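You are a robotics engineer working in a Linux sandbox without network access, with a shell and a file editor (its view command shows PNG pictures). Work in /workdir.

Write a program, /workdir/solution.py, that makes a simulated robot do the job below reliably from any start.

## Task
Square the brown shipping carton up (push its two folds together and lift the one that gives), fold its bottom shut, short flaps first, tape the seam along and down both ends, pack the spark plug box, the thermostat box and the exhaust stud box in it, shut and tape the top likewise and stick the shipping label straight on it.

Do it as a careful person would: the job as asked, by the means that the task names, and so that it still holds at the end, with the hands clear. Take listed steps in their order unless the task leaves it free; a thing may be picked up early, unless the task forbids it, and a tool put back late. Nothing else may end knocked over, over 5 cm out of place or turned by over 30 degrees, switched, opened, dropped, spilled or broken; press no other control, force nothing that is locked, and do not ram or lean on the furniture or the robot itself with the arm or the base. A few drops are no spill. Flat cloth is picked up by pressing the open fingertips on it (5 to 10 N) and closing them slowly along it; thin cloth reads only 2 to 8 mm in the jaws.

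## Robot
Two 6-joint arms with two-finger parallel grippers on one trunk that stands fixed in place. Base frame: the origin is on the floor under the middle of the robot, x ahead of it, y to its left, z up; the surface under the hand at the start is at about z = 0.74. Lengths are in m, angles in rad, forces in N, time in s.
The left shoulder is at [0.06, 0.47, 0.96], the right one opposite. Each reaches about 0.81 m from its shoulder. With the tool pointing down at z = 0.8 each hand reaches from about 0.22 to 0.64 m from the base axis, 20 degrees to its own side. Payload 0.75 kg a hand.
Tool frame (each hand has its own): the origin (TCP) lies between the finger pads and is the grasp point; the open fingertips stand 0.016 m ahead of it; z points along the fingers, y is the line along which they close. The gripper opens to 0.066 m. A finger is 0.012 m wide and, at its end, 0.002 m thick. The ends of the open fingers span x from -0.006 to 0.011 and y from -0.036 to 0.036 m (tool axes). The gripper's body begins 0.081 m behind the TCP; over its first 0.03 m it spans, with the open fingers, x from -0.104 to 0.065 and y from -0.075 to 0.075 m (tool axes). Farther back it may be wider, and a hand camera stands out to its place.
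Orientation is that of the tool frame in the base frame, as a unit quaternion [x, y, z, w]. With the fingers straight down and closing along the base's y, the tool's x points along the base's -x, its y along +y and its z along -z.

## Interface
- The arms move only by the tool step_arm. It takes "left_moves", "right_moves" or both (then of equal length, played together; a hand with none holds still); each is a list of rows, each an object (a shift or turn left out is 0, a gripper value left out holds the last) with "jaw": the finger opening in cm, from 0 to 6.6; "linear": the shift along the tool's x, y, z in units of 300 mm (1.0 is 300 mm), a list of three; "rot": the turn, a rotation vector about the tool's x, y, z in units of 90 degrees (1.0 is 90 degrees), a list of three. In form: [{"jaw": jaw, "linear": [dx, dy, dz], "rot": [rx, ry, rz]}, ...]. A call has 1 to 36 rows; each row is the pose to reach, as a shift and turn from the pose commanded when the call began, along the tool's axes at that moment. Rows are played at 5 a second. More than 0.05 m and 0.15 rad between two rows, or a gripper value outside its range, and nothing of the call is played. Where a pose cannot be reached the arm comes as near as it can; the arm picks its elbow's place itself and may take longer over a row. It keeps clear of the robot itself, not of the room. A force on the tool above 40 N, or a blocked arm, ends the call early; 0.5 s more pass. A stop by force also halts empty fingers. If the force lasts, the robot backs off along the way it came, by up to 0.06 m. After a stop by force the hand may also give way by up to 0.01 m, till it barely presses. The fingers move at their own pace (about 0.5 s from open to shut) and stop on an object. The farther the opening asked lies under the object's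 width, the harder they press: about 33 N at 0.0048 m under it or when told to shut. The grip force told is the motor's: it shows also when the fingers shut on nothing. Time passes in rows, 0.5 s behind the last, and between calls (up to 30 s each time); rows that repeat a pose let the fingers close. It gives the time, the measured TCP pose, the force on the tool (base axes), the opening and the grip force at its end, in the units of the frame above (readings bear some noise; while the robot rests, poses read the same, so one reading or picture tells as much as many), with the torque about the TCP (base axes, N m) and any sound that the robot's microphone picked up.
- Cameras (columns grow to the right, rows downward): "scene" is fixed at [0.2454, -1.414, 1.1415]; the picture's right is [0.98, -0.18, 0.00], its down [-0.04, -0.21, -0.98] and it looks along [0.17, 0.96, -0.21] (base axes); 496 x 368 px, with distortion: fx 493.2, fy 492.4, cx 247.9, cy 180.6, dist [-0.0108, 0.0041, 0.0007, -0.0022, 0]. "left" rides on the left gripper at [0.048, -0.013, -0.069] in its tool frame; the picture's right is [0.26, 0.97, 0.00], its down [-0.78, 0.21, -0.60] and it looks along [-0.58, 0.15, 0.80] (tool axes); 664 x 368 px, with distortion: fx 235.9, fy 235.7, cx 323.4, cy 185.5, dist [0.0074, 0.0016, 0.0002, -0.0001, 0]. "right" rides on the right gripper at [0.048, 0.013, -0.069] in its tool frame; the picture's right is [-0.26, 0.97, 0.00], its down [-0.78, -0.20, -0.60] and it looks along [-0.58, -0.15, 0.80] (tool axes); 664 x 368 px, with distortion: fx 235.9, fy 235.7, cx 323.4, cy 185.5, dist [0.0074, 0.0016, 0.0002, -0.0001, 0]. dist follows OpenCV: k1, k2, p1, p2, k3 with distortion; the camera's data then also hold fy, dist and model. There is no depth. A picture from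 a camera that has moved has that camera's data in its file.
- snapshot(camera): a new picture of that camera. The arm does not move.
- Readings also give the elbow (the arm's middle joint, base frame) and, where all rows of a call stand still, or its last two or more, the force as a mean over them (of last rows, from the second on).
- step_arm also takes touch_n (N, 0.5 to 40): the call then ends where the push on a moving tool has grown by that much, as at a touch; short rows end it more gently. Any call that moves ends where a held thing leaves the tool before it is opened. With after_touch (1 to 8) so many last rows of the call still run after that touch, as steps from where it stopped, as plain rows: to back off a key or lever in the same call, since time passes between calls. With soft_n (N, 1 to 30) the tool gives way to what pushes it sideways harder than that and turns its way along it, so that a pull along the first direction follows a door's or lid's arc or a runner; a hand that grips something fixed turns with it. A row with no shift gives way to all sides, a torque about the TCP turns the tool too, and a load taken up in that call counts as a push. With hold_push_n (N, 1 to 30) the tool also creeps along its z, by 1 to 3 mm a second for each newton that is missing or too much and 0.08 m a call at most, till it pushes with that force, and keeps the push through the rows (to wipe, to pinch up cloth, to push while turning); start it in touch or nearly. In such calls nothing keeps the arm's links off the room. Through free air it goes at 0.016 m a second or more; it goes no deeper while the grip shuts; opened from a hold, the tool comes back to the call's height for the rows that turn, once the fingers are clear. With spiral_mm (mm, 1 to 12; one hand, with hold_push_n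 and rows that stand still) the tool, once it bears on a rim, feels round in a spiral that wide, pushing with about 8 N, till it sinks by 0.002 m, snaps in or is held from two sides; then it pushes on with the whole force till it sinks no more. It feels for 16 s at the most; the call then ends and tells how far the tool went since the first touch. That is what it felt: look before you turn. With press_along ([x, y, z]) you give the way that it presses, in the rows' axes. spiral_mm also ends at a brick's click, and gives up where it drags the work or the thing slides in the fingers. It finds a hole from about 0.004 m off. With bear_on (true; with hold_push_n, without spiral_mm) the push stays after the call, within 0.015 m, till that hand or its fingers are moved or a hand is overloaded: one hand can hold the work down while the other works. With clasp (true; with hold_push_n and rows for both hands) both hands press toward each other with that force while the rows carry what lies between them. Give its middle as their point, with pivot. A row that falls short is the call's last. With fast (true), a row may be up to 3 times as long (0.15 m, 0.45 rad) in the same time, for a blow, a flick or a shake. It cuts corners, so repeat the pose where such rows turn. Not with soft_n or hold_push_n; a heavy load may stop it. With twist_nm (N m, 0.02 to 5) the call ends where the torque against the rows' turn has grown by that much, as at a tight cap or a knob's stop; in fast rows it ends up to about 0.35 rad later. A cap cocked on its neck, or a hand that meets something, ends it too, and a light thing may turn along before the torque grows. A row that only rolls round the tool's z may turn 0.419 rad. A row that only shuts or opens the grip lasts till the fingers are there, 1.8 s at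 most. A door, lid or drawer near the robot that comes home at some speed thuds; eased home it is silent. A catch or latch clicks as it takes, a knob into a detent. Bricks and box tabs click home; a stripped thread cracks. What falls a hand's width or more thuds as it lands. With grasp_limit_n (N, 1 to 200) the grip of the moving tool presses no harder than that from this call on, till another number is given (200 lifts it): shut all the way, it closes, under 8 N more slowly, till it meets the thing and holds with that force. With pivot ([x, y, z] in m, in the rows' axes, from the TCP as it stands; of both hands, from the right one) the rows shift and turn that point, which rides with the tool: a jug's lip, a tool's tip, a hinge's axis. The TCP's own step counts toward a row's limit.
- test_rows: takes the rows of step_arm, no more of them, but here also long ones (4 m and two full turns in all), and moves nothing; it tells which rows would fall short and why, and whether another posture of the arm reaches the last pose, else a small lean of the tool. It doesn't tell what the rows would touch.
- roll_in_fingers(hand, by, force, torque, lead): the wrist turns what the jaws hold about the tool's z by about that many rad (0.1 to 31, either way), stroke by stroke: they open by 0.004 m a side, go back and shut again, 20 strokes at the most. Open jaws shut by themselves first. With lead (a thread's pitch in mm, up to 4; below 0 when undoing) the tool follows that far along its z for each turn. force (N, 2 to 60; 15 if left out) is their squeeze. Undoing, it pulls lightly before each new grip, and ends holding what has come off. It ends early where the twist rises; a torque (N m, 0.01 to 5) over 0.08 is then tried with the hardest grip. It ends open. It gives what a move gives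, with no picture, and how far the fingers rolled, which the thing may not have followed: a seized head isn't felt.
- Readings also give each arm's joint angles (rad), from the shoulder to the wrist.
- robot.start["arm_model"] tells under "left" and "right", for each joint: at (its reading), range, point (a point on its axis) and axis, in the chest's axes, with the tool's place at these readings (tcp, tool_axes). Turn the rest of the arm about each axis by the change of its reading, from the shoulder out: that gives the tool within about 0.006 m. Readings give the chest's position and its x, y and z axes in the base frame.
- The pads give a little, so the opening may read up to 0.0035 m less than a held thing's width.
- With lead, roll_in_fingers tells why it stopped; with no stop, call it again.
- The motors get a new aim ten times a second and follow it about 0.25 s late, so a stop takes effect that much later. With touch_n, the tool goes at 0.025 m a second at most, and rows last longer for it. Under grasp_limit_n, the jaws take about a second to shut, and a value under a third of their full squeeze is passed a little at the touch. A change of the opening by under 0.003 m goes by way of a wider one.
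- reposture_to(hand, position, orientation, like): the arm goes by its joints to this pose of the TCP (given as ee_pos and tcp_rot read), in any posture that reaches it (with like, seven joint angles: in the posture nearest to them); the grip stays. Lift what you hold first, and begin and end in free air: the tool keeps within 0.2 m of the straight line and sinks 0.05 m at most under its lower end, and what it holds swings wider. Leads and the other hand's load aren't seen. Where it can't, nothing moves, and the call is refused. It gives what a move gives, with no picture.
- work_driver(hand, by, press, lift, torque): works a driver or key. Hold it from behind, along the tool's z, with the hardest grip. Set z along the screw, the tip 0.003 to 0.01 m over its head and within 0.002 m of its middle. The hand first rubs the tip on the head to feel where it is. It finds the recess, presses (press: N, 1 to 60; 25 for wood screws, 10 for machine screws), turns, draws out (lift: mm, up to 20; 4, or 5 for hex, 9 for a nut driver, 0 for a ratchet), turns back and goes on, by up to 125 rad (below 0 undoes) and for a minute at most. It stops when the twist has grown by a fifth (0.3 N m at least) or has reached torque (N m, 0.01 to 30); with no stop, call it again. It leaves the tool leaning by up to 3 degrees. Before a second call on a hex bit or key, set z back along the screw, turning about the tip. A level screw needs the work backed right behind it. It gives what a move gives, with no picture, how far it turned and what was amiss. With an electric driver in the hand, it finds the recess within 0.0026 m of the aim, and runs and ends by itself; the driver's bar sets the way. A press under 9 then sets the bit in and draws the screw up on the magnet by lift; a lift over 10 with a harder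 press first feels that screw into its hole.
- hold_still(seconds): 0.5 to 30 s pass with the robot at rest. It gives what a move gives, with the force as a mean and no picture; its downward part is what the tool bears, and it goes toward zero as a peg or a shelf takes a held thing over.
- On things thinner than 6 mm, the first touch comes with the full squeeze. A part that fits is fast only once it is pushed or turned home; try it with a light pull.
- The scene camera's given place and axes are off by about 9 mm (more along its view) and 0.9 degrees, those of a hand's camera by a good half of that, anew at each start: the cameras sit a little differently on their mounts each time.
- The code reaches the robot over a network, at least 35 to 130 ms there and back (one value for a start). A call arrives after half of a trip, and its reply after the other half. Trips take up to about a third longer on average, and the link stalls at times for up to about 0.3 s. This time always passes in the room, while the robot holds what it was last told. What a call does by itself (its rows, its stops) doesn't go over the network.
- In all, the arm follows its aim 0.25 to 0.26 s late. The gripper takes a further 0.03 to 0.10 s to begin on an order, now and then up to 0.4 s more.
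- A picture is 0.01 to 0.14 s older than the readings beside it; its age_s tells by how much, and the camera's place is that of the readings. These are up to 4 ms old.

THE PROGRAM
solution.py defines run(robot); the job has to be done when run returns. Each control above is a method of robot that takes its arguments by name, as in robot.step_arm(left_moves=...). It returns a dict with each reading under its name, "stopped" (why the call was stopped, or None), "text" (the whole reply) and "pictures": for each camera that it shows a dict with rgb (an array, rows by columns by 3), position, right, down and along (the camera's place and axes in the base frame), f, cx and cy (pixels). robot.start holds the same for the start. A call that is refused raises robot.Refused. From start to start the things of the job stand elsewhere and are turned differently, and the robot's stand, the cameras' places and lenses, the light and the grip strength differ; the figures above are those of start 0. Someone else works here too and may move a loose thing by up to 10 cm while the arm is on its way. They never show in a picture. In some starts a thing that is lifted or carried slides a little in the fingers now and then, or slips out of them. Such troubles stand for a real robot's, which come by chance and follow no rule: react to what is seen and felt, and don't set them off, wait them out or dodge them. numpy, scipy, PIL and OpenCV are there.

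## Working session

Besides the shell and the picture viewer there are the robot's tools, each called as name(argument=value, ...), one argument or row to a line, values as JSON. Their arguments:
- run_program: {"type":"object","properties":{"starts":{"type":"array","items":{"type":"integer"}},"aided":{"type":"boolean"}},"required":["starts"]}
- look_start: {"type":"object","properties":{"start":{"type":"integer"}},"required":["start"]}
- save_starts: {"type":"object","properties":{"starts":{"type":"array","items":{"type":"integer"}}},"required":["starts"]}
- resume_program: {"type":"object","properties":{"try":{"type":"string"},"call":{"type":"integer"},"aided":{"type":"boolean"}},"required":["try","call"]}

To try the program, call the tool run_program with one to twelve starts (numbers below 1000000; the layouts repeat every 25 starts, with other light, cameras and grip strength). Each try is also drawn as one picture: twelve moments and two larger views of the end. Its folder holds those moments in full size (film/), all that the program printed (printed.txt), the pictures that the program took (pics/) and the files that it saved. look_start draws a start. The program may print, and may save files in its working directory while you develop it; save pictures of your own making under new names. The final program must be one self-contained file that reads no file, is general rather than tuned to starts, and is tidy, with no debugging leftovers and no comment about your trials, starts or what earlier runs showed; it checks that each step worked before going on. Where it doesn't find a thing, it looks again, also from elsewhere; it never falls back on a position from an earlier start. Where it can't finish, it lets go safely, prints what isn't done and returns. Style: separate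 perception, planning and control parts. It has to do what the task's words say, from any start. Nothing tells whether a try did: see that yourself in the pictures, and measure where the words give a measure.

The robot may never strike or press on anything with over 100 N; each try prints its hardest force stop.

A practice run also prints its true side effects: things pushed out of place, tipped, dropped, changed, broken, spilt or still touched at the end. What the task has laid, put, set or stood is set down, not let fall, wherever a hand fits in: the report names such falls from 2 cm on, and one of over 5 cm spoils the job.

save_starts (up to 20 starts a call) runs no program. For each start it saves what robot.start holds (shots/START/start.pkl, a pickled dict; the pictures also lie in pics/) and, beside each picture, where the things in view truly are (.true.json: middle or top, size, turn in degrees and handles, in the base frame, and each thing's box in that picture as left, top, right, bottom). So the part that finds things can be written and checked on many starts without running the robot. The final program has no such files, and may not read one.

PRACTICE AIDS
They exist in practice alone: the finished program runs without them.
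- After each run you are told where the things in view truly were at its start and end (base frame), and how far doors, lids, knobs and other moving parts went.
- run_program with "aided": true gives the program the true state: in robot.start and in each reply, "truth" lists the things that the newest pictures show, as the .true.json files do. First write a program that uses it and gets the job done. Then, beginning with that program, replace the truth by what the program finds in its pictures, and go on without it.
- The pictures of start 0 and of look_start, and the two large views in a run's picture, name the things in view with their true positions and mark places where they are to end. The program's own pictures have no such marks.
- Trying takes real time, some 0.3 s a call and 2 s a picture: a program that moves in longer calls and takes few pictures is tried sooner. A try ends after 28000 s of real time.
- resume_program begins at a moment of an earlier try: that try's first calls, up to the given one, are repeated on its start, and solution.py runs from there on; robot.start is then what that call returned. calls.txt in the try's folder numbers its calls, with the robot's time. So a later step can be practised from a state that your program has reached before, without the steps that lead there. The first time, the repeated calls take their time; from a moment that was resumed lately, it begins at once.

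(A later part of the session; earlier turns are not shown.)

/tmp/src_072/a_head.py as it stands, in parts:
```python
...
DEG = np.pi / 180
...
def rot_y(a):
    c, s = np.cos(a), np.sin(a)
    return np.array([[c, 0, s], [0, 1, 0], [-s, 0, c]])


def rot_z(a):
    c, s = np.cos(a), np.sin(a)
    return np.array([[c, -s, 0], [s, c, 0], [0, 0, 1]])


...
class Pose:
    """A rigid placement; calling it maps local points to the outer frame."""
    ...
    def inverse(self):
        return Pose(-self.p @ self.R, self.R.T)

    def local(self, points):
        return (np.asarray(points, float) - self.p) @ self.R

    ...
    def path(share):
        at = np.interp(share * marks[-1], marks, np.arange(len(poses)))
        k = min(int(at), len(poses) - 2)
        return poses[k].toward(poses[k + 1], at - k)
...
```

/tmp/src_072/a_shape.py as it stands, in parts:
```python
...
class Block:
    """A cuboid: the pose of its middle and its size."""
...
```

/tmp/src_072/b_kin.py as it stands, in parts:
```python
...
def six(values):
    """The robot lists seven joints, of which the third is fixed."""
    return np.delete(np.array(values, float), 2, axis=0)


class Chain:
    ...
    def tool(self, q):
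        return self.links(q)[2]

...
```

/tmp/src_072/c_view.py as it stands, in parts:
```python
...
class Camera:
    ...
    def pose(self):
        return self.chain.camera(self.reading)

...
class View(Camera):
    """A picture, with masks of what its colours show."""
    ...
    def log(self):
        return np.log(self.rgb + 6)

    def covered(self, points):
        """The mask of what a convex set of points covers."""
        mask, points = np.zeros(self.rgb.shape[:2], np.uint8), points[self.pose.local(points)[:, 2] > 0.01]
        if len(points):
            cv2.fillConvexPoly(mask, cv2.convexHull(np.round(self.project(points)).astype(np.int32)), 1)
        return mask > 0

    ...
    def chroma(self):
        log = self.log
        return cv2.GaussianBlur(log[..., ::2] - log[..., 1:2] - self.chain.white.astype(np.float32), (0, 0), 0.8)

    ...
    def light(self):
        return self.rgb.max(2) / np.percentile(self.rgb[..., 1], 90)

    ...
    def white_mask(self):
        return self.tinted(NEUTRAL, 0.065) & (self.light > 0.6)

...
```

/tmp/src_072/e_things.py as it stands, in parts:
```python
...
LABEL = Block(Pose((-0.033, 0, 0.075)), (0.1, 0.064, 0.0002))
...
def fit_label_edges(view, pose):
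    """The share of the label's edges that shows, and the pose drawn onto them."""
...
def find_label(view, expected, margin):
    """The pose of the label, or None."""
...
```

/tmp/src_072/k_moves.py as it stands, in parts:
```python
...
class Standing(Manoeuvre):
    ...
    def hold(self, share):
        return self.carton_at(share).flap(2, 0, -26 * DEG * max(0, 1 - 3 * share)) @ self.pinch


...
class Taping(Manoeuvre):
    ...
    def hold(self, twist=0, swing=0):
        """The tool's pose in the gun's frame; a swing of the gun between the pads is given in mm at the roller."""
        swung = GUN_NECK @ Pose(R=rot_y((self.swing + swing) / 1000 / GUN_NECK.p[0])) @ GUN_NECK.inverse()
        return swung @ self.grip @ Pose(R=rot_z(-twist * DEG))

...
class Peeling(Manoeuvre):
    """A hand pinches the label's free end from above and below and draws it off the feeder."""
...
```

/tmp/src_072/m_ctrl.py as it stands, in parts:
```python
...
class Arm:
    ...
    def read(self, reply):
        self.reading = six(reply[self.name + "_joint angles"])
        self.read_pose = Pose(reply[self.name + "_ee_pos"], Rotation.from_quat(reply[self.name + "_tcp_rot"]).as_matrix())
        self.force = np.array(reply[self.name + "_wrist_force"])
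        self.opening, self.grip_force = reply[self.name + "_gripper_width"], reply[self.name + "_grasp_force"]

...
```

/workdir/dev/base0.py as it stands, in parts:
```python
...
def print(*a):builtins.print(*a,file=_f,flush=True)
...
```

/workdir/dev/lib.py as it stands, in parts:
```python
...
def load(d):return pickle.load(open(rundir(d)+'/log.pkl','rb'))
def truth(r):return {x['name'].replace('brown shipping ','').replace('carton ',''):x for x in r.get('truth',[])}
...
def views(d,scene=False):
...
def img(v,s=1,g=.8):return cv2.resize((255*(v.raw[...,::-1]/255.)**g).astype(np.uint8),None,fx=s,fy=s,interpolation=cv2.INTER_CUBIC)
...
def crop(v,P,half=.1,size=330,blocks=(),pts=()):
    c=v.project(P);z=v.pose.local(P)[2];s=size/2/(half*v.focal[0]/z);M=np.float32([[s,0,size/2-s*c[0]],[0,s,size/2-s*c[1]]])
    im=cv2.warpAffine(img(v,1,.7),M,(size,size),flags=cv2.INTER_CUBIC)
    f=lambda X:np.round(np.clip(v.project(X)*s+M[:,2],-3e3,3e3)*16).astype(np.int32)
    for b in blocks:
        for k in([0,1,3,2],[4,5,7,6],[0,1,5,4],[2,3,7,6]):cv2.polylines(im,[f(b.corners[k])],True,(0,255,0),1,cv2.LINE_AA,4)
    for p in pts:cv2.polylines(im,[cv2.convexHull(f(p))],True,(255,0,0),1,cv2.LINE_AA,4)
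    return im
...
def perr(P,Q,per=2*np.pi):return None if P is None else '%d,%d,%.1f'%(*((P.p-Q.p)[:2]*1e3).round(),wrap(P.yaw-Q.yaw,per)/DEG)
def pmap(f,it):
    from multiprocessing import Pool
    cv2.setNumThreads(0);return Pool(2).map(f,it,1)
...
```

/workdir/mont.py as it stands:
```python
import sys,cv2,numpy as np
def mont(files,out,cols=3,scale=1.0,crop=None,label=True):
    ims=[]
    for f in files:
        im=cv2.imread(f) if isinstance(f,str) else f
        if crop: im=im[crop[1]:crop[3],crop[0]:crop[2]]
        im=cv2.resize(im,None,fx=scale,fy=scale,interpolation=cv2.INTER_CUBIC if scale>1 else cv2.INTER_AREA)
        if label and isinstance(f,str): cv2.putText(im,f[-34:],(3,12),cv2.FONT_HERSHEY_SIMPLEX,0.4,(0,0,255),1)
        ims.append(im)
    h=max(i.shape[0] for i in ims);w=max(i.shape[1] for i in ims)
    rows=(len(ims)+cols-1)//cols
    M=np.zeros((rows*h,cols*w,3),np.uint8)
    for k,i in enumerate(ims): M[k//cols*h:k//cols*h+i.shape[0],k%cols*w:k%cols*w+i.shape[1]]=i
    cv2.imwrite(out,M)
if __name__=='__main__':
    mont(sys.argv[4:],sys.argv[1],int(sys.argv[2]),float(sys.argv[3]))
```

View /tmp/v.png

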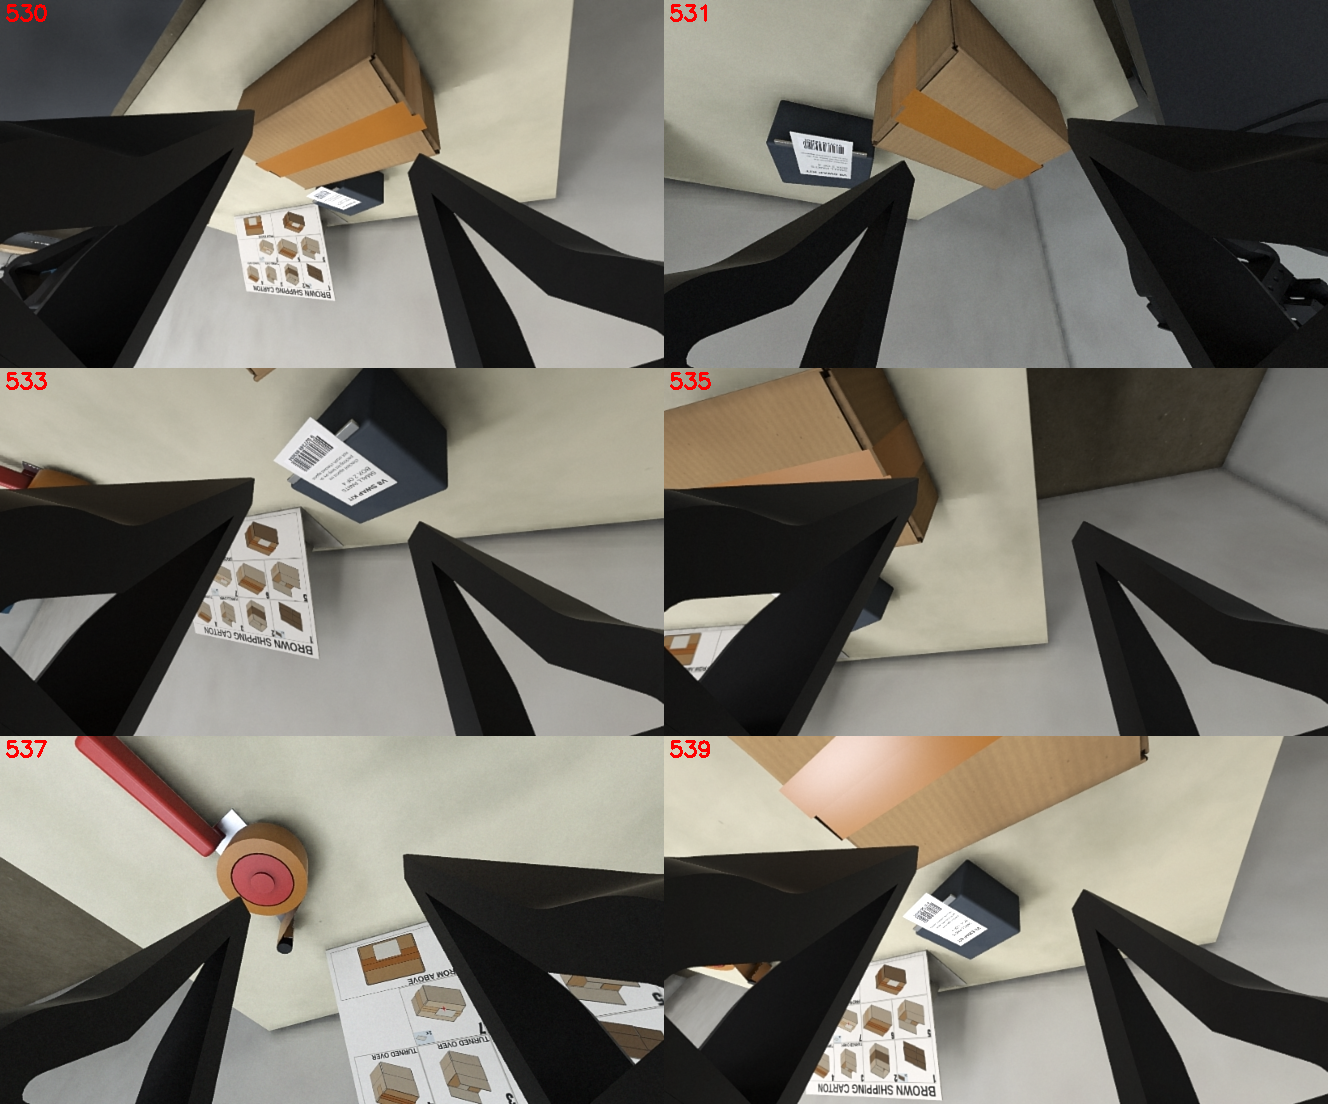

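```bash
cd /workdir && sed -n '/^def label_patch/,/^def find_label/p' src/e_things.py; sed -n 1,110p src/c_view.py; sed -n 1,70p dev/lib.py
```

```text
def label_patch(view, expected, margin):
    """The rough pose of the label by its white patch, in the plane of the expected pose and within a margin of it."""
    ground = view.mask("card") | view.mask("tape") | (view.dark_patches[0] > 0) & ~view.robot_mask
    near = view.covered(Block(expected, LABEL.size + (2 * margin, 2 * margin, 0)).edges)
    place = view.covered(Block(expected, LABEL.size).edges)
    mask = pieces_at(opened(closed(view.white_mask & (view.light > 0.8), 5), 5) & near, place, 0.2 * place.sum() + 50)
    if mask is None:
        return None
    silhouette = Silhouette(view, convex(mask), ground)
    change, off = fit_model(lambda e: silhouette.misfit([Block(slid(expected, e), LABEL.size).edges]),
                            [(0, 0, turn) for turn in (0, -0.3, 0.3)], vec(0.02, 0.02, 0.3))
    return slid(expected, change) if off < 0.35 else None


def fit_label_edges(view, pose):
    """The share of the label's edges that shows, and the pose drawn onto them."""
    paper = cv2.morphologyEx(view.log[..., 2], cv2.MORPH_CLOSE, square(9))
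    points, tangents = edge_points(list(pairwise((CUBE * LABEL.size)[[0, 2, 6, 4, 0]])), 0.003)
    for reach in (18, 10, 5, 3):
        pixels, normals = view.normals(pose(points), tangents @ pose.R.T)
        normals *= np.sign(((view.project(pose.p) - pixels) * normals).sum(1, keepdims=True))
        steps, rise = find_steps(paper, pixels, normals, reach)

        def misfit(e):
            return np.where(rise > 0.06, ((view.project(slid(pose, e)(points)) - steps) * normals).sum(1) + e[3], reach)
        change = robust_fit(misfit, np.zeros(4), 0, vec(0.02, 0.02, 0.3, 1.5), reach / 3)
        share, pose = np.mean(np.abs(misfit(change)) < 2), slid(pose, change)
    return share, pose


def find_label(view, expected, margin):

# =============================================================================
# Perception: pictures, colours and edges
# =============================================================================

# Log colour ratios (red/green, blue/green) beside the table's: hue, its tolerance, least and most strength.
COLOURS = {"card": (-52, 17, 0.17, 0.43), "tape": (-55, 16, 0.47, 1.6), "red": (-2, 16, 0.45, 2.0),
           "yellow": (-90, 16, 0.45, 2.5), "green": (-158, 22, 0.26, 2.0), "blue": (131, 11, 0.27, 2.0)}
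NEUTRAL = vec(-0.04, 0.12)


def square(size):
    return np.ones((size, size), np.uint8)


def opened(mask, size):
    return cv2.morphologyEx(mask.astype(np.uint8), cv2.MORPH_OPEN, square(size)) > 0


def closed(mask, size):
    return cv2.morphologyEx(mask.astype(np.uint8), cv2.MORPH_CLOSE, square(size)) > 0


def grown(mask, size):
    return cv2.dilate(mask.astype(np.uint8), square(size)) > 0


def sample(image, pixels):
    """Interpolated values at pixels (..., 2); 0 outside the picture."""
    grid = np.clip(pixels, -9, 9999).astype(np.float32).reshape(len(pixels), -1, 2)
    values = cv2.remap(np.asarray(image, np.float32), grid, None, cv2.INTER_LINEAR)
    return values.reshape(pixels.shape[:-1] + image.shape[2:])


class Camera:
    """A hand's camera as it took a picture: its lens, and the joint readings that place it."""

    def __init__(self, picture, chain, reading):
        self.chain, self.reading = chain, reading
        self.focal = vec(picture["f"], picture.get("fy", picture["f"]))
        self.centre = vec(picture["cx"], picture["cy"])
        self.dist = np.array(picture.get("dist", np.zeros(5)), float)
        self.size = vec(*picture["rgb"].shape[1::-1])

    @property
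    def pose(self):
        return self.chain.camera(self.reading)

    def project(self, points, pose=None):
        X = (pose or self.pose).local(points)
        depth = np.maximum(X[..., 2], 1e-3)
        x, y = np.clip(X[..., 0] / depth, -30, 30), np.clip(X[..., 1] / depth, -30, 30)
        k1, k2, p1, p2, _ = self.dist
        r = np.minimum(x * x + y * y, 4.0)
        gain = 1 + k1 * r + k2 * r * r + 2 * p1 * y + 2 * p2 * x
        return np.stack([x * gain + p2 * r, y * gain + p1 * r], -1) * self.focal + self.centre

    def rays(self, pixels):
        K = np.array([[self.focal[0], 0, self.centre[0]], [0, self.focal[1], self.centre[1]], [0, 0, 1]])
        flat = cv2.undistortPoints(np.array(pixels, float).reshape(-1, 1, 2), K, self.dist)[:, 0]
        return np.column_stack([flat, np.ones(len(flat))]) @ self.pose.R.T

    def on_plane(self, pixels, point, normal=EZ):
        rays, eye = self.rays(pixels), self.pose.p
        return eye + rays * ((point - eye) @ normal / (rays @ normal))[:, None]

    def shows(self, pixels, border=3):
        return ((pixels > border) & (pixels < self.size - 1 - border)).all(-1)

    def normals(self, points, tangents, pose=None):
        """Pixels of edge points and the unit normals to the right of the edges' run."""
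        pixels = self.project(points, pose)
        run = self.project(points + 1e-3 * tangents, pose) - pixels
        run /= np.linalg.norm(run, axis=1, keepdims=True) + 1e-9
        return pixels, np.column_stack([run[:, 1], -run[:, 0]])


class View(Camera):
    """A picture, with masks of what its colours show."""

    def __init__(self, picture, chain, reading):
        super().__init__(picture, chain, reading)
        self.camera = Camera(picture, chain, reading)
        self.rgb = cv2.GaussianBlur(picture["rgb"].astype(np.float32), (0, 0), 0.7)
        if chain.white is None:
            chain.white = self._table_colour()

    @property
    def log(self):
        return np.log(self.rgb + 6)

    def covered(self, points):
        """The mask of what a convex set of points covers."""
        mask, points = np.zeros(self.rgb.shape[:2], np.uint8), points[self.pose.local(points)[:, 2] > 0.01]
        if len(points):
            cv2.fillConvexPoly(mask, cv2.convexHull(np.round(self.project(points)).astype(np.int32)), 1)
        return mask > 0

    def _table_colour(self):
        """The colour ratios of the bright surface straight below the camera."""
        x, y = np.meshgrid(np.arange(0.3, 0.62, 0.005), self.pose.p[1] + np.arange(-0.35, 0.35, 0.005))
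        pixels = self.project(np.stack([x, y, 0 * x + TABLE], -1))
        values = sample(self.log, pixels)[self.shows(pixels)]
        low, high = np.percentile(values[:, 1], [75, 95])
        red, green, blue = values[(values[:, 1] >= low) & (values[:, 1] <= high)].T
        return vec(np.median(red - green), np.median(blue - green))

    @cached_property
    def chroma(self):
        log = self.log
import pickle,glob,sys,os,time
sys.path.insert(0,'/workdir')
from mont import mont
exec(compile(''.join(open(f).read() for f in sorted(glob.glob('/workdir/src/*.py'))),'/workdir/solution.py','exec'))
np.set_printoptions(precision=4,suppress=True,linewidth=220)
def note(*a):print(*a)
START=pickle.load(open('/workdir/shots/0/start.pkl','rb'))
CH={h:Chain(h,START) for h in('left','right')};LC,RC=CH['left'],CH['right']
def rundir(d):return sorted(glob.glob(f'/workdir/runs/{d}*'))[0] if not os.path.isdir(f'/workdir/runs/{d}') else f'/workdir/runs/{d}'
def load(d):return pickle.load(open(rundir(d)+'/log.pkl','rb'))
def truth(r):return {x['name'].replace('brown shipping ','').replace('carton ',''):x for x in r.get('truth',[])}
class Fixed:
    white=None;name='scene'
    def __init__(s,p):
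        U,_,V=np.linalg.svd(np.c_[p['right'],p['down'],p['along']]);s.P=Pose(p['position'],U@V);s.white=vec(0.03,-.15)
    def camera(s,r,e=None):return s.P
def views(d,scene=False):
    L=load(d);ch={h:Chain(h,START) for h in CH};o=[];T={}
    for h in ch:ch[h].errors=np.r_[L[-1]['errors'][h],0,0,0][:15];ch[h].white=L[-1]['white'][h]
    for e in L:
        T={**T,**{k:dict(x,n=e['n']) for k,x in truth(e['r']).items()}}
        for h,p in e['r']['pictures'].items():
            if h=='scene' and not scene:continue
            v=View(p,Fixed(p),None) if h=='scene' else View(p,ch[h],six(e['state'][h+'_joint angles']))
            v.n=e['n'];v.T=T;v.state=e['state'];v.raw=p['rgb'];v.chains=ch;o.append(v)
    return o
def img(v,s=1,g=.8):return cv2.resize((255*(v.raw[...,::-1]/255.)**g).astype(np.uint8),None,fx=s,fy=s,interpolation=cv2.INTER_CUBIC)
def draw(im,v,P,col=(0,0,255),closed=True,pose=None):
    s=im.shape[1]/v.size[0];cv2.polylines(im,[np.round(np.clip((v.project(P,pose)+.5)*s-.5,-1e4,1e4)*16).astype(np.int32)],closed,col,1,cv2.LINE_AA,4)
def drawblock(im,v,b,col=(0,0,255)):
    c=b.corners
    for f in([0,1,3,2],[4,5,7,6],[0,1,5,4],[2,3,7,6]):draw(im,v,c[f],col)
exec(open('/workdir/dev/truth.py').read())
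def feas(ch,poses):
    o=[]
    for b in(1,-1):
        Q=[ch.solve(p,b) for p in poses]
        if any(q is None for q in Q):o.append('%d: fail %s'%(b,''.join('x' if q is None else '.' for q in Q)));continue
        Q=np.array(Q);sp=[np.linalg.norm(ch.links(q)[1]-ch.shoulder) for q in Q]
        o.append('%d: span %.2f-%.2f '%(b,min(sp),max(sp))+' '.join('%d..%d'%(a,c) for a,c in zip(Q.min(0)[3:]/DEG,Q.max(0)[3:]/DEG))+' jump %d'%(np.abs(np.diff(Q,axis=0)).max()/DEG if len(Q)>1 else 0))
    return ' | '.join(o)
def steps(d):
    T={}
    for e in load(d):
        T={**T,**{k:dict(x,n=e['n']) for k,x in truth(e['r']).items()}};e['T']=T
        e['tool']={h:CH[h].tool(six(e['state'][h+'_joint angles'])+e['errors'][h][:6])+np.r_[e['errors'][h],0,0,0][12:15] for h in CH}
        yield e
def crop(v,P,half=.1,size=330,blocks=(),pts=()):
    c=v.project(P);z=v.pose.local(P)[2];s=size/2/(half*v.focal[0]/z);M=np.float32([[s,0,size/2-s*c[0]],[0,s,size/2-s*c[1]]])
    im=cv2.warpAffine(img(v,1,.7),M,(size,size),flags=cv2.INTER_CUBIC)
    f=lambda X:np.round(np.clip(v.project(X)*s+M[:,2],-3e3,3e3)*16).astype(np.int32)
    for b in blocks:
        for k in([0,1,3,2],[4,5,7,6],[0,1,5,4],[2,3,7,6]):cv2.polylines(im,[f(b.corners[k])],True,(0,255,0),1,cv2.LINE_AA,4)
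    for p in pts:cv2.polylines(im,[cv2.convexHull(f(p))],True,(255,0,0),1,cv2.LINE_AA,4)
    return im
def views43(s,true=False):
    V=views('043_start%d'%s);TR={(s,h):x for s,h,x,q in pickle.load(open('/tmp/cal2.pkl','rb'))}
    for c,e in zip(V[0].chains.values(),pickle.load(open('/tmp/cal3.pkl','rb'))[s]):c.errors=TR[s,c.name] if true else e
    return V
def perr(P,Q,per=2*np.pi):return None if P is None else '%d,%d,%.1f'%(*((P.p-Q.p)[:2]*1e3).round(),wrap(P.yaw-Q.yaw,per)/DEG)
def pmap(f,it):
    from multiprocessing import Pool
    cv2.setNumThreads(0);return Pool(2).map(f,it,1)
def true_feeder(T):t=T['label feeder'];return on_table(*t['centre'][:2],(t['yaw']+90)*DEG)
def table_gun(T):g=T['red tape gun'];return on_table(*g['centre'][:2],g['yaw']*DEG,.029)@Pose((.1425,-.053,0))
import json
def start_truth(s):
    T={}
    for f in glob.glob('/workdir/shots/%d/pics/*.true.json'%s):
        j=json.load(open(f));j=j if isinstance(j,list) else next(v for v in j.values() if isinstance(v,list))
```

```bash
cd /workdir && sed -n 108,220p src/c_view.py; sed -n 1,135p src/e_things.py; cat > /tmp/c9.py <<'E'
exec(open('/workdir/dev/lib.py').read())
V=[v for v in views('072_start81') if v.n in (533,541,543)]
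ims=[]
for v in V:
    t=v.T['shipping label'];E=Pose(t['centre'],rot_z((t['yaw']+90)*DEG))
    place=v.covered(Block(E,LABEL.size).edges)
    print(v.n,v.chain.white,np.percentile(v.light[place],[25,50,75,90]),np.median(v.chroma[place],0),np.percentile(v.raw[place],75,axis=0),v.white_mask[place].mean(),fit_label_edges(v,E)[0])
    im=img(v);im[v.white_mask&(v.light>.8)]=(0,0,255);ims.append(im)
cv2.imwrite('/tmp/v.png',np.vstack(ims))
E
python3 /tmp/c9.py
```

```text
    @cached_property
    def chroma(self):
        log = self.log
        return cv2.GaussianBlur(log[..., ::2] - log[..., 1:2] - self.chain.white.astype(np.float32), (0, 0), 0.8)

    def mask(self, colour):
        hue, tolerance, least, most = COLOURS[colour]
        a, b = np.moveaxis(self.chroma, -1, 0)
        strength = np.hypot(a, b)
        return ((np.abs(wrap(np.arctan2(b, a) - hue * DEG)) < tolerance * DEG) & (strength > least)
                & (strength < most) & (self.rgb.max(2) > 45))

    @cached_property
    def light(self):
        return self.rgb.max(2) / np.percentile(self.rgb[..., 1], 90)

    def tinted(self, tint, within):
        return np.linalg.norm(cv2.GaussianBlur(self.chroma, (0, 0), 1.2) - tint, axis=2) < within

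    @cached_property
    def table_mask(self):
        return self.tinted((0, 0), 0.06) & (self.light > 0.55)

    @cached_property
    def white_mask(self):
        return self.tinted(NEUTRAL, 0.065) & (self.light > 0.6)

    @cached_property
    def pale_mask(self):
        """Table, walls and paper: the ground against which things show."""
        return self.tinted(NEUTRAL / 2, 0.15) & (self.light > 0.6)

    @cached_property
    def dark_patches(self):
        """Labels of the wide, dark and colourless patches, and those of them that reach the picture's border."""
        dark = self.tinted(1.3 * NEUTRAL, 0.21) & (self.light < 0.46) | (self.light < 0.15)
        labels = cv2.connectedComponents(opened(dark, 5).astype(np.uint8))[1]
        return labels, np.setdiff1d(np.concatenate([labels[0], labels[-1], labels[:, 0], labels[:, -1]]), 0)

    @cached_property
    def robot_mask(self):
        return grown(np.isin(*self.dark_patches), 7)


def edge_points(segments, spacing):
    """Points along segments, with the segments' directions."""
    points, tangents = [], []
    for a, b in np.array(segments, float):
        count = max(2, int(np.linalg.norm(b - a) / spacing))
        points.append(a + np.outer((np.arange(count) + 0.5) / count, b - a))
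        tangents.append(np.tile(unit(b - a), (count, 1)))
    return np.vstack(points), np.vstack(tangents)


def find_steps(image, pixels, normals, reach):
    """Along each normal, the place within reach where the image rises most, and that rise."""
    spans = (2, 4) if reach < 8 else (4, 8, 12)
    offsets = np.arange(-reach - 3, reach + 3.1, 0.25)
    profile = sample(image, pixels[:, None] + normals[:, None] * offsets[:, None])
    end = len(offsets) - 12
    rise = np.mean([profile[:, 12 + k:end + k] - profile[:, 12 - k:end - k] for k in spans], 0)
    best = (rise * (1 - 0.25 * np.abs(offsets[12:end]) / reach)).argmax(1)
    return pixels + normals * offsets[12 + best][:, None], rise[np.arange(len(best)), best]


def robust_fit(misfit, start, expected, spread, scale):
    """Parameters that minimise a misfit with outliers, each held near its expected value."""
    def residuals(x):
        e = misfit(x) / scale
        return np.concatenate([np.sign(e) * np.sqrt(np.log1p(e * e)) * 0.5, (x - expected) / spread])
    return least_squares(residuals, start, x_scale=spread, max_nfev=12).x


class TopView:
    """Pictures laid onto a level plane, as a map whose rows run along x and columns along y."""

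    def __init__(self, height, cell=0.004, x=(0.1, 0.9), y=(-0.9, 0.7)):
        self.cell = cell
        gx, gy = np.meshgrid(np.arange(*x, cell), np.arange(*y, cell), indexing="ij")
        self.points = np.stack([gx, gy, 0 * gx + TABLE + height], -1)

    def votes(self, views, mask_of):
        """+1 where the views that see a cell all show the mask there, -1 where none does, 0 unseen."""
        total, seen = 0.0, 0.0
        for view in views:
            pixels = view.project(self.points)
            clear = sample(~view.robot_mask, pixels)
            total = total + clear * (2 * sample(mask_of(view), pixels) - 1)
            seen = seen + clear
        return (total / np.maximum(seen, 1)).astype(np.float32)

    def best(self, votes, weight_of, radius, yaws):
        """The place where a pattern, given as a weight of its own x and y, fits best, and the fit (to 1)."""
        cells = int(radius / self.cell)
        dx, dy = np.mgrid[-cells:cells + 1, -cells:cells + 1] * self.cell
        found = []
        for yaw in yaws:
            c, s = np.cos(yaw), np.sin(yaw)
            pattern = weight_of(c * dx + s * dy, c * dy - s * dx).astype(np.float32)
            fit = cv2.filter2D(votes, -1, pattern / np.abs(pattern).sum(), borderType=cv2.BORDER_CONSTANT)
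            at = np.unravel_index(fit.argmax(), fit.shape)
            found.append((float(fit[at]), *self.points[at][:2], yaw))
        fit, *place = max(found)
        return vec(*place), fit


def framed(x, y, half_x, half_y, rim):
    """Weight 1 in a rectangle and -1 in a rim round it."""
    inner = (np.abs(x) < half_x) & (np.abs(y) < half_y)
    return 2.0 * inner - ((np.abs(x) < half_x + rim) & (np.abs(y) < half_y + rim))



# =============================================================================
# Perception: things by their silhouettes
# =============================================================================

GOODS = {"spark plug box": ("yellow", vec(0.048, 0.092, 0.04)), "thermostat box": ("green", vec(0.056, 0.07, 0.04)),
         "exhaust stud box": ("blue", vec(0.045, 0.075, 0.03))}
# The feeder's frame lies under its middle, with x pointing away from the label's free end.
FEEDER = Block(Pose((0.004, 0, 0.036)), (0.11, 0.12, 0.072))
LABEL = Block(Pose((-0.033, 0, 0.075)), (0.1, 0.064, 0.0002))
# The tape gun's frame lies in its roller, with x from the handle to the roller and z along the roll's axle.
GUN_HEIGHT = 0.029
GUN_MIDDLE, GUN_NECK = Pose((-0.1425, 0.053, 0)), Pose((-0.18, 0.035, 0))
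GUN_RED = [Block(Pose((-0.2265, 0.0345, 0)), (0.133, 0.021, 0.032)).edges, cylinder(-0.1045, 0.0625, 0.038, 0.025),
           Block(Pose((-0.172, 0.0345, -0.02)), (0.024, 0.021, 0.014)).corners, cylinder(-0.1045, 0.0625, 0.016, 0.029)[::3]]
GUN_TAPE = [cylinder(-0.1045, 0.0625, 0.0525, -0.024, 0.024),
            Block(Pose((-0.03, 0.026, 0), rot_z(-55 * DEG)), (0.075, 0.001, 0.048)).edges]
# From its other side, a plate hides all but the rear of the handle and a part of the roll.
GUN_UPSIDE_DOWN = GUN_MIDDLE @ Pose(-0.002 * EZ, rot_y(-4 * DEG) @ rot_x(np.pi)) @ GUN_MIDDLE.inverse()
GUN_BACK_RED = [Block(Pose((-0.239, 0.0345, 0)), (0.108, 0.021, 0.032)).edges, cylinder(-0.1045, 0.0625, 0.038, -0.025)[2:11]]
GUN_BACK_TAPE = [GUN_TAPE[0][GUN_TAPE[0][:, 1] > 0.08]]
GUN = Spheres([(0, 0, z, 0.015) for z in (-0.015, 0.015)], [(-0.03, 0.012, z, 0.022) for z in (-0.01, 0.01)],
              np.insert(cylinder(-0.1045, 0.0625, 0.026, 0)[::4], 3, 0.034, axis=1),
              [(x, 0.035, 0, 0.021) for x in np.arange(-0.28, -0.15, 0.028)])
# The angles at which the carton's short and long flaps come to rest in the course of the job.
FLAP_RESTS = np.array([(0, 0), (0, -53), (90, -53), (90, 0), (90, 42), (90, 90)]) * DEG


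class Silhouette:
    """A thing's patch in one picture. A model, a list of convex sets of points, fits where it covers the patch's
    rim and shows nowhere on bare ground."""

    def __init__(self, view, mask, ground):
        self.view, self.camera, self.mask = view, view.pose, mask
        ground = ground | grown(ground, 9) & grown(mask, 9)
        self.astray = cv2.distanceTransform((ground & ~mask).astype(np.uint8), cv2.DIST_L2, 5).astype(float)
        rim = np.vstack(cv2.findContours(mask.astype(np.uint8), cv2.RETR_EXTERNAL, cv2.CHAIN_APPROX_NONE)[0])[:, 0]
        self.rim = rim[::max(2, len(rim) // 250)].astype(float)
        self.free = np.mean(view.shows(self.rim) & (sample(grown(view.robot_mask, 5), self.rim) == 0))

    def middle(self, height):
        return self.view.on_plane(self.rim, (TABLE + height) * EZ).mean(0)

    def misfit(self, parts):
        pixels = self.view.project(np.vstack(parts), self.camera)
        uncovered = np.inf
        for part in np.split(pixels, np.cumsum([len(part) for part in parts[:-1]], dtype=int)):
            hull = part[cv2.convexHull(part.astype(np.float32), returnPoints=False)[:, 0]]
            normals = np.diff(hull, axis=0, append=hull[:1]) @ [[0, -1], [1, 0]]
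            normals /= np.hypot(*normals.T)[:, None] + 1e-9
            uncovered = np.minimum(uncovered, (self.rim @ normals.T - (hull * normals).sum(1)).max(1))
        inside = np.clip(pixels, 0, self.view.size - 1)
        astray = map_coordinates(self.astray, inside.T[::-1], order=1) - np.abs(pixels - inside).sum(1)
        return np.maximum(np.concatenate([uncovered + 0.5, astray]), 0)


def fit_model(misfit, starts, spread, scales=(12, 4, 1.5)):
    """The parameters that fit best from any of the starts, and the share of points that are left far off."""
    fits = [(robust_fit(misfit, start, start, spread, scales[0]), start) for start in np.array(starts, float)]
    x, start = min(fits, key=lambda fit: np.log1p(misfit(fit[0]) ** 2 / 4).sum())
    for scale in scales[1:]:
        x = robust_fit(misfit, x, start, spread, scale)
    return x, np.mean(misfit(x) > 3.5)


def all_misfits(silhouettes, parts):
    return np.concatenate([silhouette.misfit(parts) for silhouette in silhouettes])


def convex(mask):
    hull = cv2.convexHull(cv2.findNonZero(mask.astype(np.uint8)))
    return cv2.fillConvexPoly(np.zeros(mask.shape, np.uint8), hull, 1) > 0


def patch(view, mask, table, height, span, least):
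    """The largest piece of a mask over the table, with the pieces within span of it; None if that is small."""
    count, labels, stats, middles = cv2.connectedComponentsWithStats(mask.astype(np.uint8))
    if count < 2:
        return None
    places = view.on_plane(middles[1:], (TABLE + height) * EZ)
    depth = view.pose.local(places)[:, 2]
    area = stats[1:, cv2.CC_STAT_AREA] * (depth / view.focal[0]) ** 2
    area *= (depth > 0) & (depth < 0.7) & (table.distance(places - height * EZ) < 0.02)
    near = (np.linalg.norm(places - places[area.argmax()], axis=1) < span) & (area > 0.03 * area.max())
    return np.isin(labels, 1 + np.flatnonzero(near)) if area[near].sum() > least else None


def pieces_at(mask, expected, least):
    """The pieces of a mask that overlap most with where a thing is expected; None if by fewer pixels than least."""
    labels = cv2.connectedComponents(mask.astype(np.uint8))[1]
    overlap = np.bincount(labels[expected], minlength=2)[1:]
    return np.isin(labels, 1 + np.flatnonzero(overlap > 0.15 * overlap.max())) if overlap.max() > least else None


def convex_silhouettes(views, mask_of, table, height, span, least):
    """The best few silhouettes of a convex thing that agree on where it is, and that place."""
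    masks = [(view, patch(view, mask_of(view), table, height, span, least)) for view in views]
    found = [Silhouette(view, convex(mask), view.table_mask) for view, mask in masks if mask is not None]
    found = [silhouette for silhouette in found if silhouette.free > 0.45]
    if not found:
        return [], None
    places = np.array([silhouette.middle(height) for silhouette in found])
    worth = np.array([s.free ** 4 / np.linalg.norm(s.camera.p - place) for s, place in zip(found, places)])
    agree = np.linalg.norm(places[:, None] - places, axis=2) < 0.05
    anchor = (agree @ worth + worth).argmax()
    return [found[i] for i in np.argsort(-worth) if agree[anchor, i]][:4], places[anchor, :2]


def find_table(views):
    """The table's top as a flat Block; its edges are where the brightness drops."""
    top = TopView(0, cell=0.005, y=(-1.05, 0.8))
    light = top.votes(views, lambda view: view.light)
    x, y = top.points[:, 0, 0], top.points[0, :, 1]

    def edge(places, profile, allowed):
        return places[allowed][np.convolve(profile, [1, 1, 1, 0, -1, -1, -1], "same")[allowed].argmax()]
    front = edge(x, np.median(light[:, np.abs(y + 0.2) < 0.5], 1), x < 0.4)
    along = np.median(light[(x > front) & (x < 0.75)], 0)
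    right, left = edge(y, along, (y > -1) & (y < -0.6)), edge(y, -along, (y > 0.15) & (y < 0.75))
    return Block(on_table(front + 0.33, (left + right) / 2, 0), (0.66, left - right, 0))


def find_goods(name, views, table, floor=0.0):
    """One of the small boxes as a Block, on whichever face it lies, or None."""
    colour, size = GOODS[name]
    silhouettes, middle = convex_silhouettes(views, lambda view: view.mask(colour), table, floor + 0.025, size[1], 0.0006)
    if not silhouettes:
        return None
    for lying in (size, size[[2, 1, 0]], size[[2, 0, 1]]):
        def block(place):
            return Block(on_table(*place, floor + lying[2] / 2), lying)
        place, off = fit_model(lambda place: all_misfits(silhouettes, [block(place).edges]),
                               [(*middle, yaw) for yaw in np.arange(4) * 45 * DEG], vec(0.03, 0.03, 1), (5, 1.5))
        if off < 0.08:
533 [ 0.0118 -0.0473] [0.9934 1.1666 1.2112 1.2233] [-0.011   0.0502] [228. 227. 228.] 0.1099332548095799 0.9907407407407407
541 [ 0.0118 -0.0473] [1.0042 1.1742 1.2318 1.2356] [-0.0123  0.0488] [255. 255. 255.] 0.1512144162966832 0.9907407407407407
543 [ 0.0118 -0.0473] [0.9752 1.1193 1.1308 1.1315] [-0.012   0.0475] [255. 255. 255.] 0.04845557019470063 0.9907407407407407
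```

```bash
cd /workdir && grep -n "white_mask\|pale_mask" src/*.py | cut -c1-160; sed -n '/^def find_leaflet/,/^def /p' src/e_things.py; grep -h -A1 "label share" runs/07[0-2]*/out.txt | grep -v "^--" | sed -E 's/^\[[0-9 s]*\] label //' | paste - - | awk '{k=($0~/on carton/)?"C":($6>2?"H":"F"); print k,$2,"t"$6,$8}' | sort | awk '{a[$1]=a[$1]" | "$2" "$3" "$4} END{for(k in a)print k,a[k]}'; grep -E "label|laid|dabbed" runs/072_start89/out.txt | cut -c1-200;  grep -E "label|laid|dabbed" runs/072_start80/out.txt | cut -c1-200
```

```text
src/c_view.py:132:    def white_mask(self):
src/c_view.py:136:    def pale_mask(self):
src/e_things.py:154:    place, fit = top.best(top.votes(views, lambda view: view.white_mask),
src/e_things.py:163:    return [Silhouette(view, mask, view.pale_mask) for mask in (red, np.isin(labels, labels[red]))]
src/e_things.py:209:        silhouettes.append(Silhouette(view, mask, view.pale_mask))
src/e_things.py:237:            silhouettes.append(Silhouette(view, binary_fill_holes(mask), view.pale_mask))
src/e_things.py:248:        shares.append(np.where(mask | view.pale_mask, 1, 0.08)[differs].sum() / mask.sum())
src/e_things.py:357:    mask = pieces_at(opened(closed(view.white_mask & (view.light > 0.8), 5), 5) & near, place, 0.2 * place.sum() + 50)
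def find_leaflet(views, table):
    """The sloping leaflet at the back of the table as a Block, found by its white lower margin; or None."""
    top = TopView(0.005, cell=0.006, x=(table.pose.p[0], table.pose.p[0] + 0.22), y=(-0.75, 0.1))
    place, fit = top.best(top.votes(views, lambda view: view.white_mask),
                          lambda x, y: framed(x - 0.015, y, 0.015, 0.21, 0.03) * (x < 0.03), 0.25, np.arange(-30, 31, 3) * DEG)
    slope = Block(Pose(R=rot_y(30 * DEG)) @ Pose((0.03, 0, 0.15)), (0.07, 0.44, 0.32))
    return slope.at(on_table(*place)) if fit > 0.15 else None


def gun_silhouettes(view, red):
C  | 1.0 t0 -1,-1,0.3 | 1.0 t0 -1,-2,-0.0 | 1.0 t0 -1,-2,0.0 | 1.0 t0 -1,-2,0.4 | 1.0 t0 -1,-4,-0.0 | 1.0 t0 -1,1,0.3 | 1.0 t0 -1,1,0.7 | 1.0 t0 -2,0,0.6 | 1.0 t0 -2,2,-0.2 | 1.0 t0 0,-2,-0.3 | 1.0 t0 0,-2,0.2 | 1.0 t0 0,-2,0.3 | 1.0 t0 0,-2,0.4 | 1.0 t0 0,-4,0.0 | 1.0 t0 0,0,-0.0 | 1.0 t0 1,-1,-0.2 | 1.0 t0 1,-1,-0.2 | 1.0 t0 1,-1,-0.2 | 1.0 t0 1,-1,0.4 | 1.0 t0 1,0,0.6 | 1.0 t0 3,-2,0.1 | 1.0 t0 3,-3,0.2 | 1.0 t0 3,0,0.2
F  | 0.95 t0 1,1,0.4 | 0.95 t0 2,2,-0.4 | 0.96 t0 1,0,-0.5 | 0.98 t0 0,2,-0.5 | 0.98 t0 1,0,0.3 | 0.98 t0 1,1,-0.4 | 0.99 t0 -1,1,-0.5 | 0.99 t0 0,1,-0.5 | 0.99 t0 0,3,-0.5 | 0.99 t0 1,-1,-0.0 | 0.99 t0 2,1,-0.4 | 1.0 t0 -1,1,-0.1 | 1.0 t0 -1,1,0.2 | 1.0 t0 -2,3,-1.0 | 1.0 t0 0,2,-0.7 | 1.0 t0 0,2,-0.8 | 1.0 t0 0,4,-0.5 | 1.0 t0 1,-1,-0.2 | 1.0 t0 2,-1,-0.8 | 1.0 t0 2,0,-0.1 | 1.0 t0 2,1,-0.2 | 1.0 t0 3,-1,-0.1 | 1.0 t0 3,0,-0.6
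H  | 0.56 t32 11,8,4.9 | 0.69 t32 1,-2,0.4 | 0.7 t36 1,4,1.3 | 0.71 t34 4,-3,-0.8 | 0.72 t31 1,4,2.0 | 0.72 t34 3,-1,1.3 | 0.73 t31 3,-1,1.0 | 0.73 t33 6,0,-0.6 | 0.74 t32 5,-1,0.3 | 0.75 t31 4,-2,-0.4 | 0.77 t32 0,0,-0.5 | 0.77 t32 1,0,1.8 | 0.78 t32 0,1,1.2 | 0.79 t32 2,0,1.6 | 0.79 t32 2,1,1.1 | 0.8 t32 3,-2,-0.0 | 0.81 t32 0,2,0.4 | 0.81 t32 1,0,0.4 | 0.82 t31 -1,4,0.5 | 0.83 t31 0,1,2.1 | 0.84 t31 0,-1,1.0 | 0.84 t32 1,-1,-0.3 | 0.84 t33 2,-1,-1.1
[473 938s] label share 0.99
[473 938s] label (550,197,815 2) tilt 0 err -1,1,-0.5
[487 964s] label share 0.56
[487 964s] label (396,-166,912 -57) tilt 32 err 11,8,4.9
[490 970s] laid (367,-184,792 -57) t0 sk93 fl 90,91,90,91 l lag 1,1,-1 F 1,-1,6 r lag 1,0,3 F -3,0,2
[495 981s] dabbed (367,-184,792 -57) t0 sk93 fl 90,91,90,91 l lag 1,0,3 F 1,-1,4 r lag 0,-1,-6 F 2,-1,13
[501 997s] dabbed (367,-183,792 -57) t0 sk93 fl 90,91,90,91 l lag 4,1,0 F 4,-6,-7 r lag -1,-1,-5 F 0,-3,13
[504 1003s] label share 1.0
[504 1003s] label (381,-159,845 -62) tilt 0 err 1,-1,-0.2 on carton -13,25,-1 -5
[504 1003s] DONE stick the label on cpu 1 12:19:14
[472 899s] label share 1.0
[472 899s] label (612,72,815 13) tilt 0 err 3,-1,-0.1
[484 937s] label share 0.72
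[484 937s] label (386,-141,915 -61) tilt 34 err 3,-1,1.3
[487 942s] laid (359,-174,792 -60) t0 sk93 fl 90,90,90,90 l lag 0,-1,-1 F 2,-3,5 r lag -1,0,0 F -8,-4,0
[493 954s] dabbed (359,-173,792 -60) t0 sk93 fl 90,90,90,90 l lag 1,-3,4 F 0,0,4 r lag -2,-2,-5 F 2,-3,14
[499 970s] dabbed (359,-173,792 -61) t0 sk93 fl 90,90,90,90 l lag 0,-1,-1 F 4,-5,-8 r lag -2,-1,-5 F 4,-2,14
[502 976s] label share 1.0
[502 976s] label (377,-130,845 -61) tilt 0 err 1,-1,-0.2 on carton -28,37,-1 -1
[502 976s] DONE stick the label on cpu 2 12:18:13
```

```bash
cd /workdir && grep -n "^def slid" -A4 src/*.py; cat > /tmp/c10.py <<'E'
exec(open('/workdir/dev/lib.py').read())
class _U(pickle.Unpickler):
    def persistent_load(s,i): return None if i=='spy' else globals()[i[2:]]
def ck(d,k): return _U(open('%s/ck_%d.pkl'%(d,k),'rb')).load()[0]
def job(d):
    o=[];ns=[int(m[1]) for l in open(d+'/out.txt') if (m:=re.match(r'\[(\d+) \d+s\] label \(',l))]
    if not ns: return o
    L=pickle.load(open(d+'/log.pkl','rb'));done=os.path.exists(d+'/ck_14.pkl');J=ck(d,14 if done else 13);J13=ck(d,13)
    ch={a.name:a.chain for a in J.arms};T={}
    for e in L:
        T.update(truth(e['r']))
        if e['n'] in ns[:3+2*done]:
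            (h,p),=e['r']['pictures'].items();v=View(p,ch[h],six(e['state'][h+'_joint angles']));v.raw=p['rgb'];t=T['shipping label']
            if t['centre'][2]<.83: k,E='F',J13.world.feeder@LABEL.pose
            elif t['tilt']<3: k,E='C',J.labelling.spot
            else:
                pl=J.labelling;c=pl.holder.chain;P=c.tool(six(e['state'][c.name+'_joint angles'])+c.errors[:6])
                A=c.tool(e['aim'][c.name]);hold=(pl.spot@Pose((-.02,0,.085),rot_y(pl.pitch))@Peeling.PINCH.inverse()).inverse()@A
                k,E='H',P@hold.inverse()@pl.DROOP
            o.append((d[-11:],k,v,E,t))
    return o
D=sum(pmap(job,sorted(glob.glob('/workdir/runs/07[0-2]_start*'))),[])
pickle.dump(D,open('/tmp/labels.pkl','wb'))
ims=[]
def note(*a):pass
for d,k,v,E,t in D:
    if k!='H':continue
    P=Pose(t['centre'],rot_z((t['yaw']+90)*DEG));F=find_label(v,E,.04)
    print(d,v.chain.name,'exp',perr(E,P,np.pi),round(1000*(E.p-P.p)[2]),round(np.arccos(E.R[2,2])/DEG-t['tilt']),'fit',perr(F,P,np.pi),'view',(E.local(v.pose.p)*1000).round())
    ims.append(crop(v,E.p,.09,220,[Block(F,LABEL.size)]))
ims+=[0*ims[0]]*(-len(ims)%6)
cv2.imwrite('/tmp/v.png',np.vstack([np.hstack(ims[i:i+6]) for i in range(0,len(ims),6)]))
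E
python3 /tmp/c10.py
```

```text
src/e_things.py:347:def slid(pose, change):
src/e_things.py-348-    """A pose shifted and turned in its own plane."""
src/e_things.py-349-    return pose @ Pose((*change[:2], 0), rot_z(change[2]))
src/e_things.py-350-
src/e_things.py-351-
--
src/l_layout.py:122:def slidings(arms, world, flat, goal):
src/l_layout.py-123-    """The room that it takes to bring the flat carton to the goal, as manoeuvres."""
src/l_layout.py-124-    for _ in range(4):
src/l_layout.py-125-        way = plan_sliding(arms, world, flat, goal)
src/l_layout.py-126-        swept = Manoeuvre(way.ways, way.jaws)
071_start43 right exp 4,2,0.9 1 -1 fit 1,0,1.8 view [116. -13. 144.]
071_start45 right exp 1,-1,-0.6 1 0 fit 2,0,1.6 view [130. -12. 160.]
071_start46 right exp 3,-1,-1.1 1 -1 fit 3,-2,-0.0 view [122.  -9. 164.]
071_start47 right exp 3,0,-0.8 1 0 fit 4,-2,-0.4 view [119. -19. 164.]
071_start48 right exp -1,-3,0.1 0 1 fit 0,1,2.1 view [126. -11. 158.]
071_start49 right exp 5,2,-0.9 2 -1 fit 2,-1,-1.1 view [120.  -9. 160.]
071_start52 right exp 0,-1,-0.4 -3 1 fit 1,4,1.3 view [101.  -9. 155.]
071_start54 right exp -2,1,-1.7 0 1 fit 1,4,2.0 view [118. -15. 158.]
071_start57 right exp 4,-2,0.1 0 0 fit 3,-1,1.0 view [121.  -9. 163.]
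071_start62 right exp 0,1,-0.8 0 0 fit 0,1,1.2 view [117. -12. 155.]
071_start63 right exp 0,1,0.5 1 0 fit 1,0,0.4 view [116.  -7. 153.]
071_start65 right exp 4,-1,0.1 0 -1 fit 5,-1,0.3 view [118. -10. 153.]
072_start68 right exp 4,3,0.2 0 -1 fit 0,2,0.4 view [121. -12. 145.]
072_start73 right exp 2,3,-1.0 1 -1 fit 2,1,1.1 view [123. -13. 149.]
072_start74 right exp 6,2,-0.0 1 -1 fit 6,0,-0.6 view [118. -11. 158.]
072_start75 left exp 3,-1,-1.5 0 0 fit 4,-3,-0.8 view [122.  16. 165.]
072_start76 right exp -1,-1,-0.4 -2 0 fit -1,4,0.5 view [124.  -9. 156.]
072_start78 right exp 3,-2,-0.2 0 -1 fit 1,-1,-0.3 view [118. -12. 153.]
072_start80 right exp 1,-3,1.5 0 -1 fit 3,-1,1.3 view [116. -16. 158.]
072_start83 right exp 0,-3,1.0 -3 0 fit 0,-1,1.0 view [122. -13. 150.]
072_start85 right exp 0,-1,-0.4 0 -1 fit 0,0,-0.5 view [118.  -9. 150.]
072_start88 right exp 4,0,1.6 0 0 fit 1,-2,0.4 view [124.  -9. 150.]
072_start89 right exp 3,5,-0.9 1 0 fit 11,8,4.9 view [124. -21. 159.]
```

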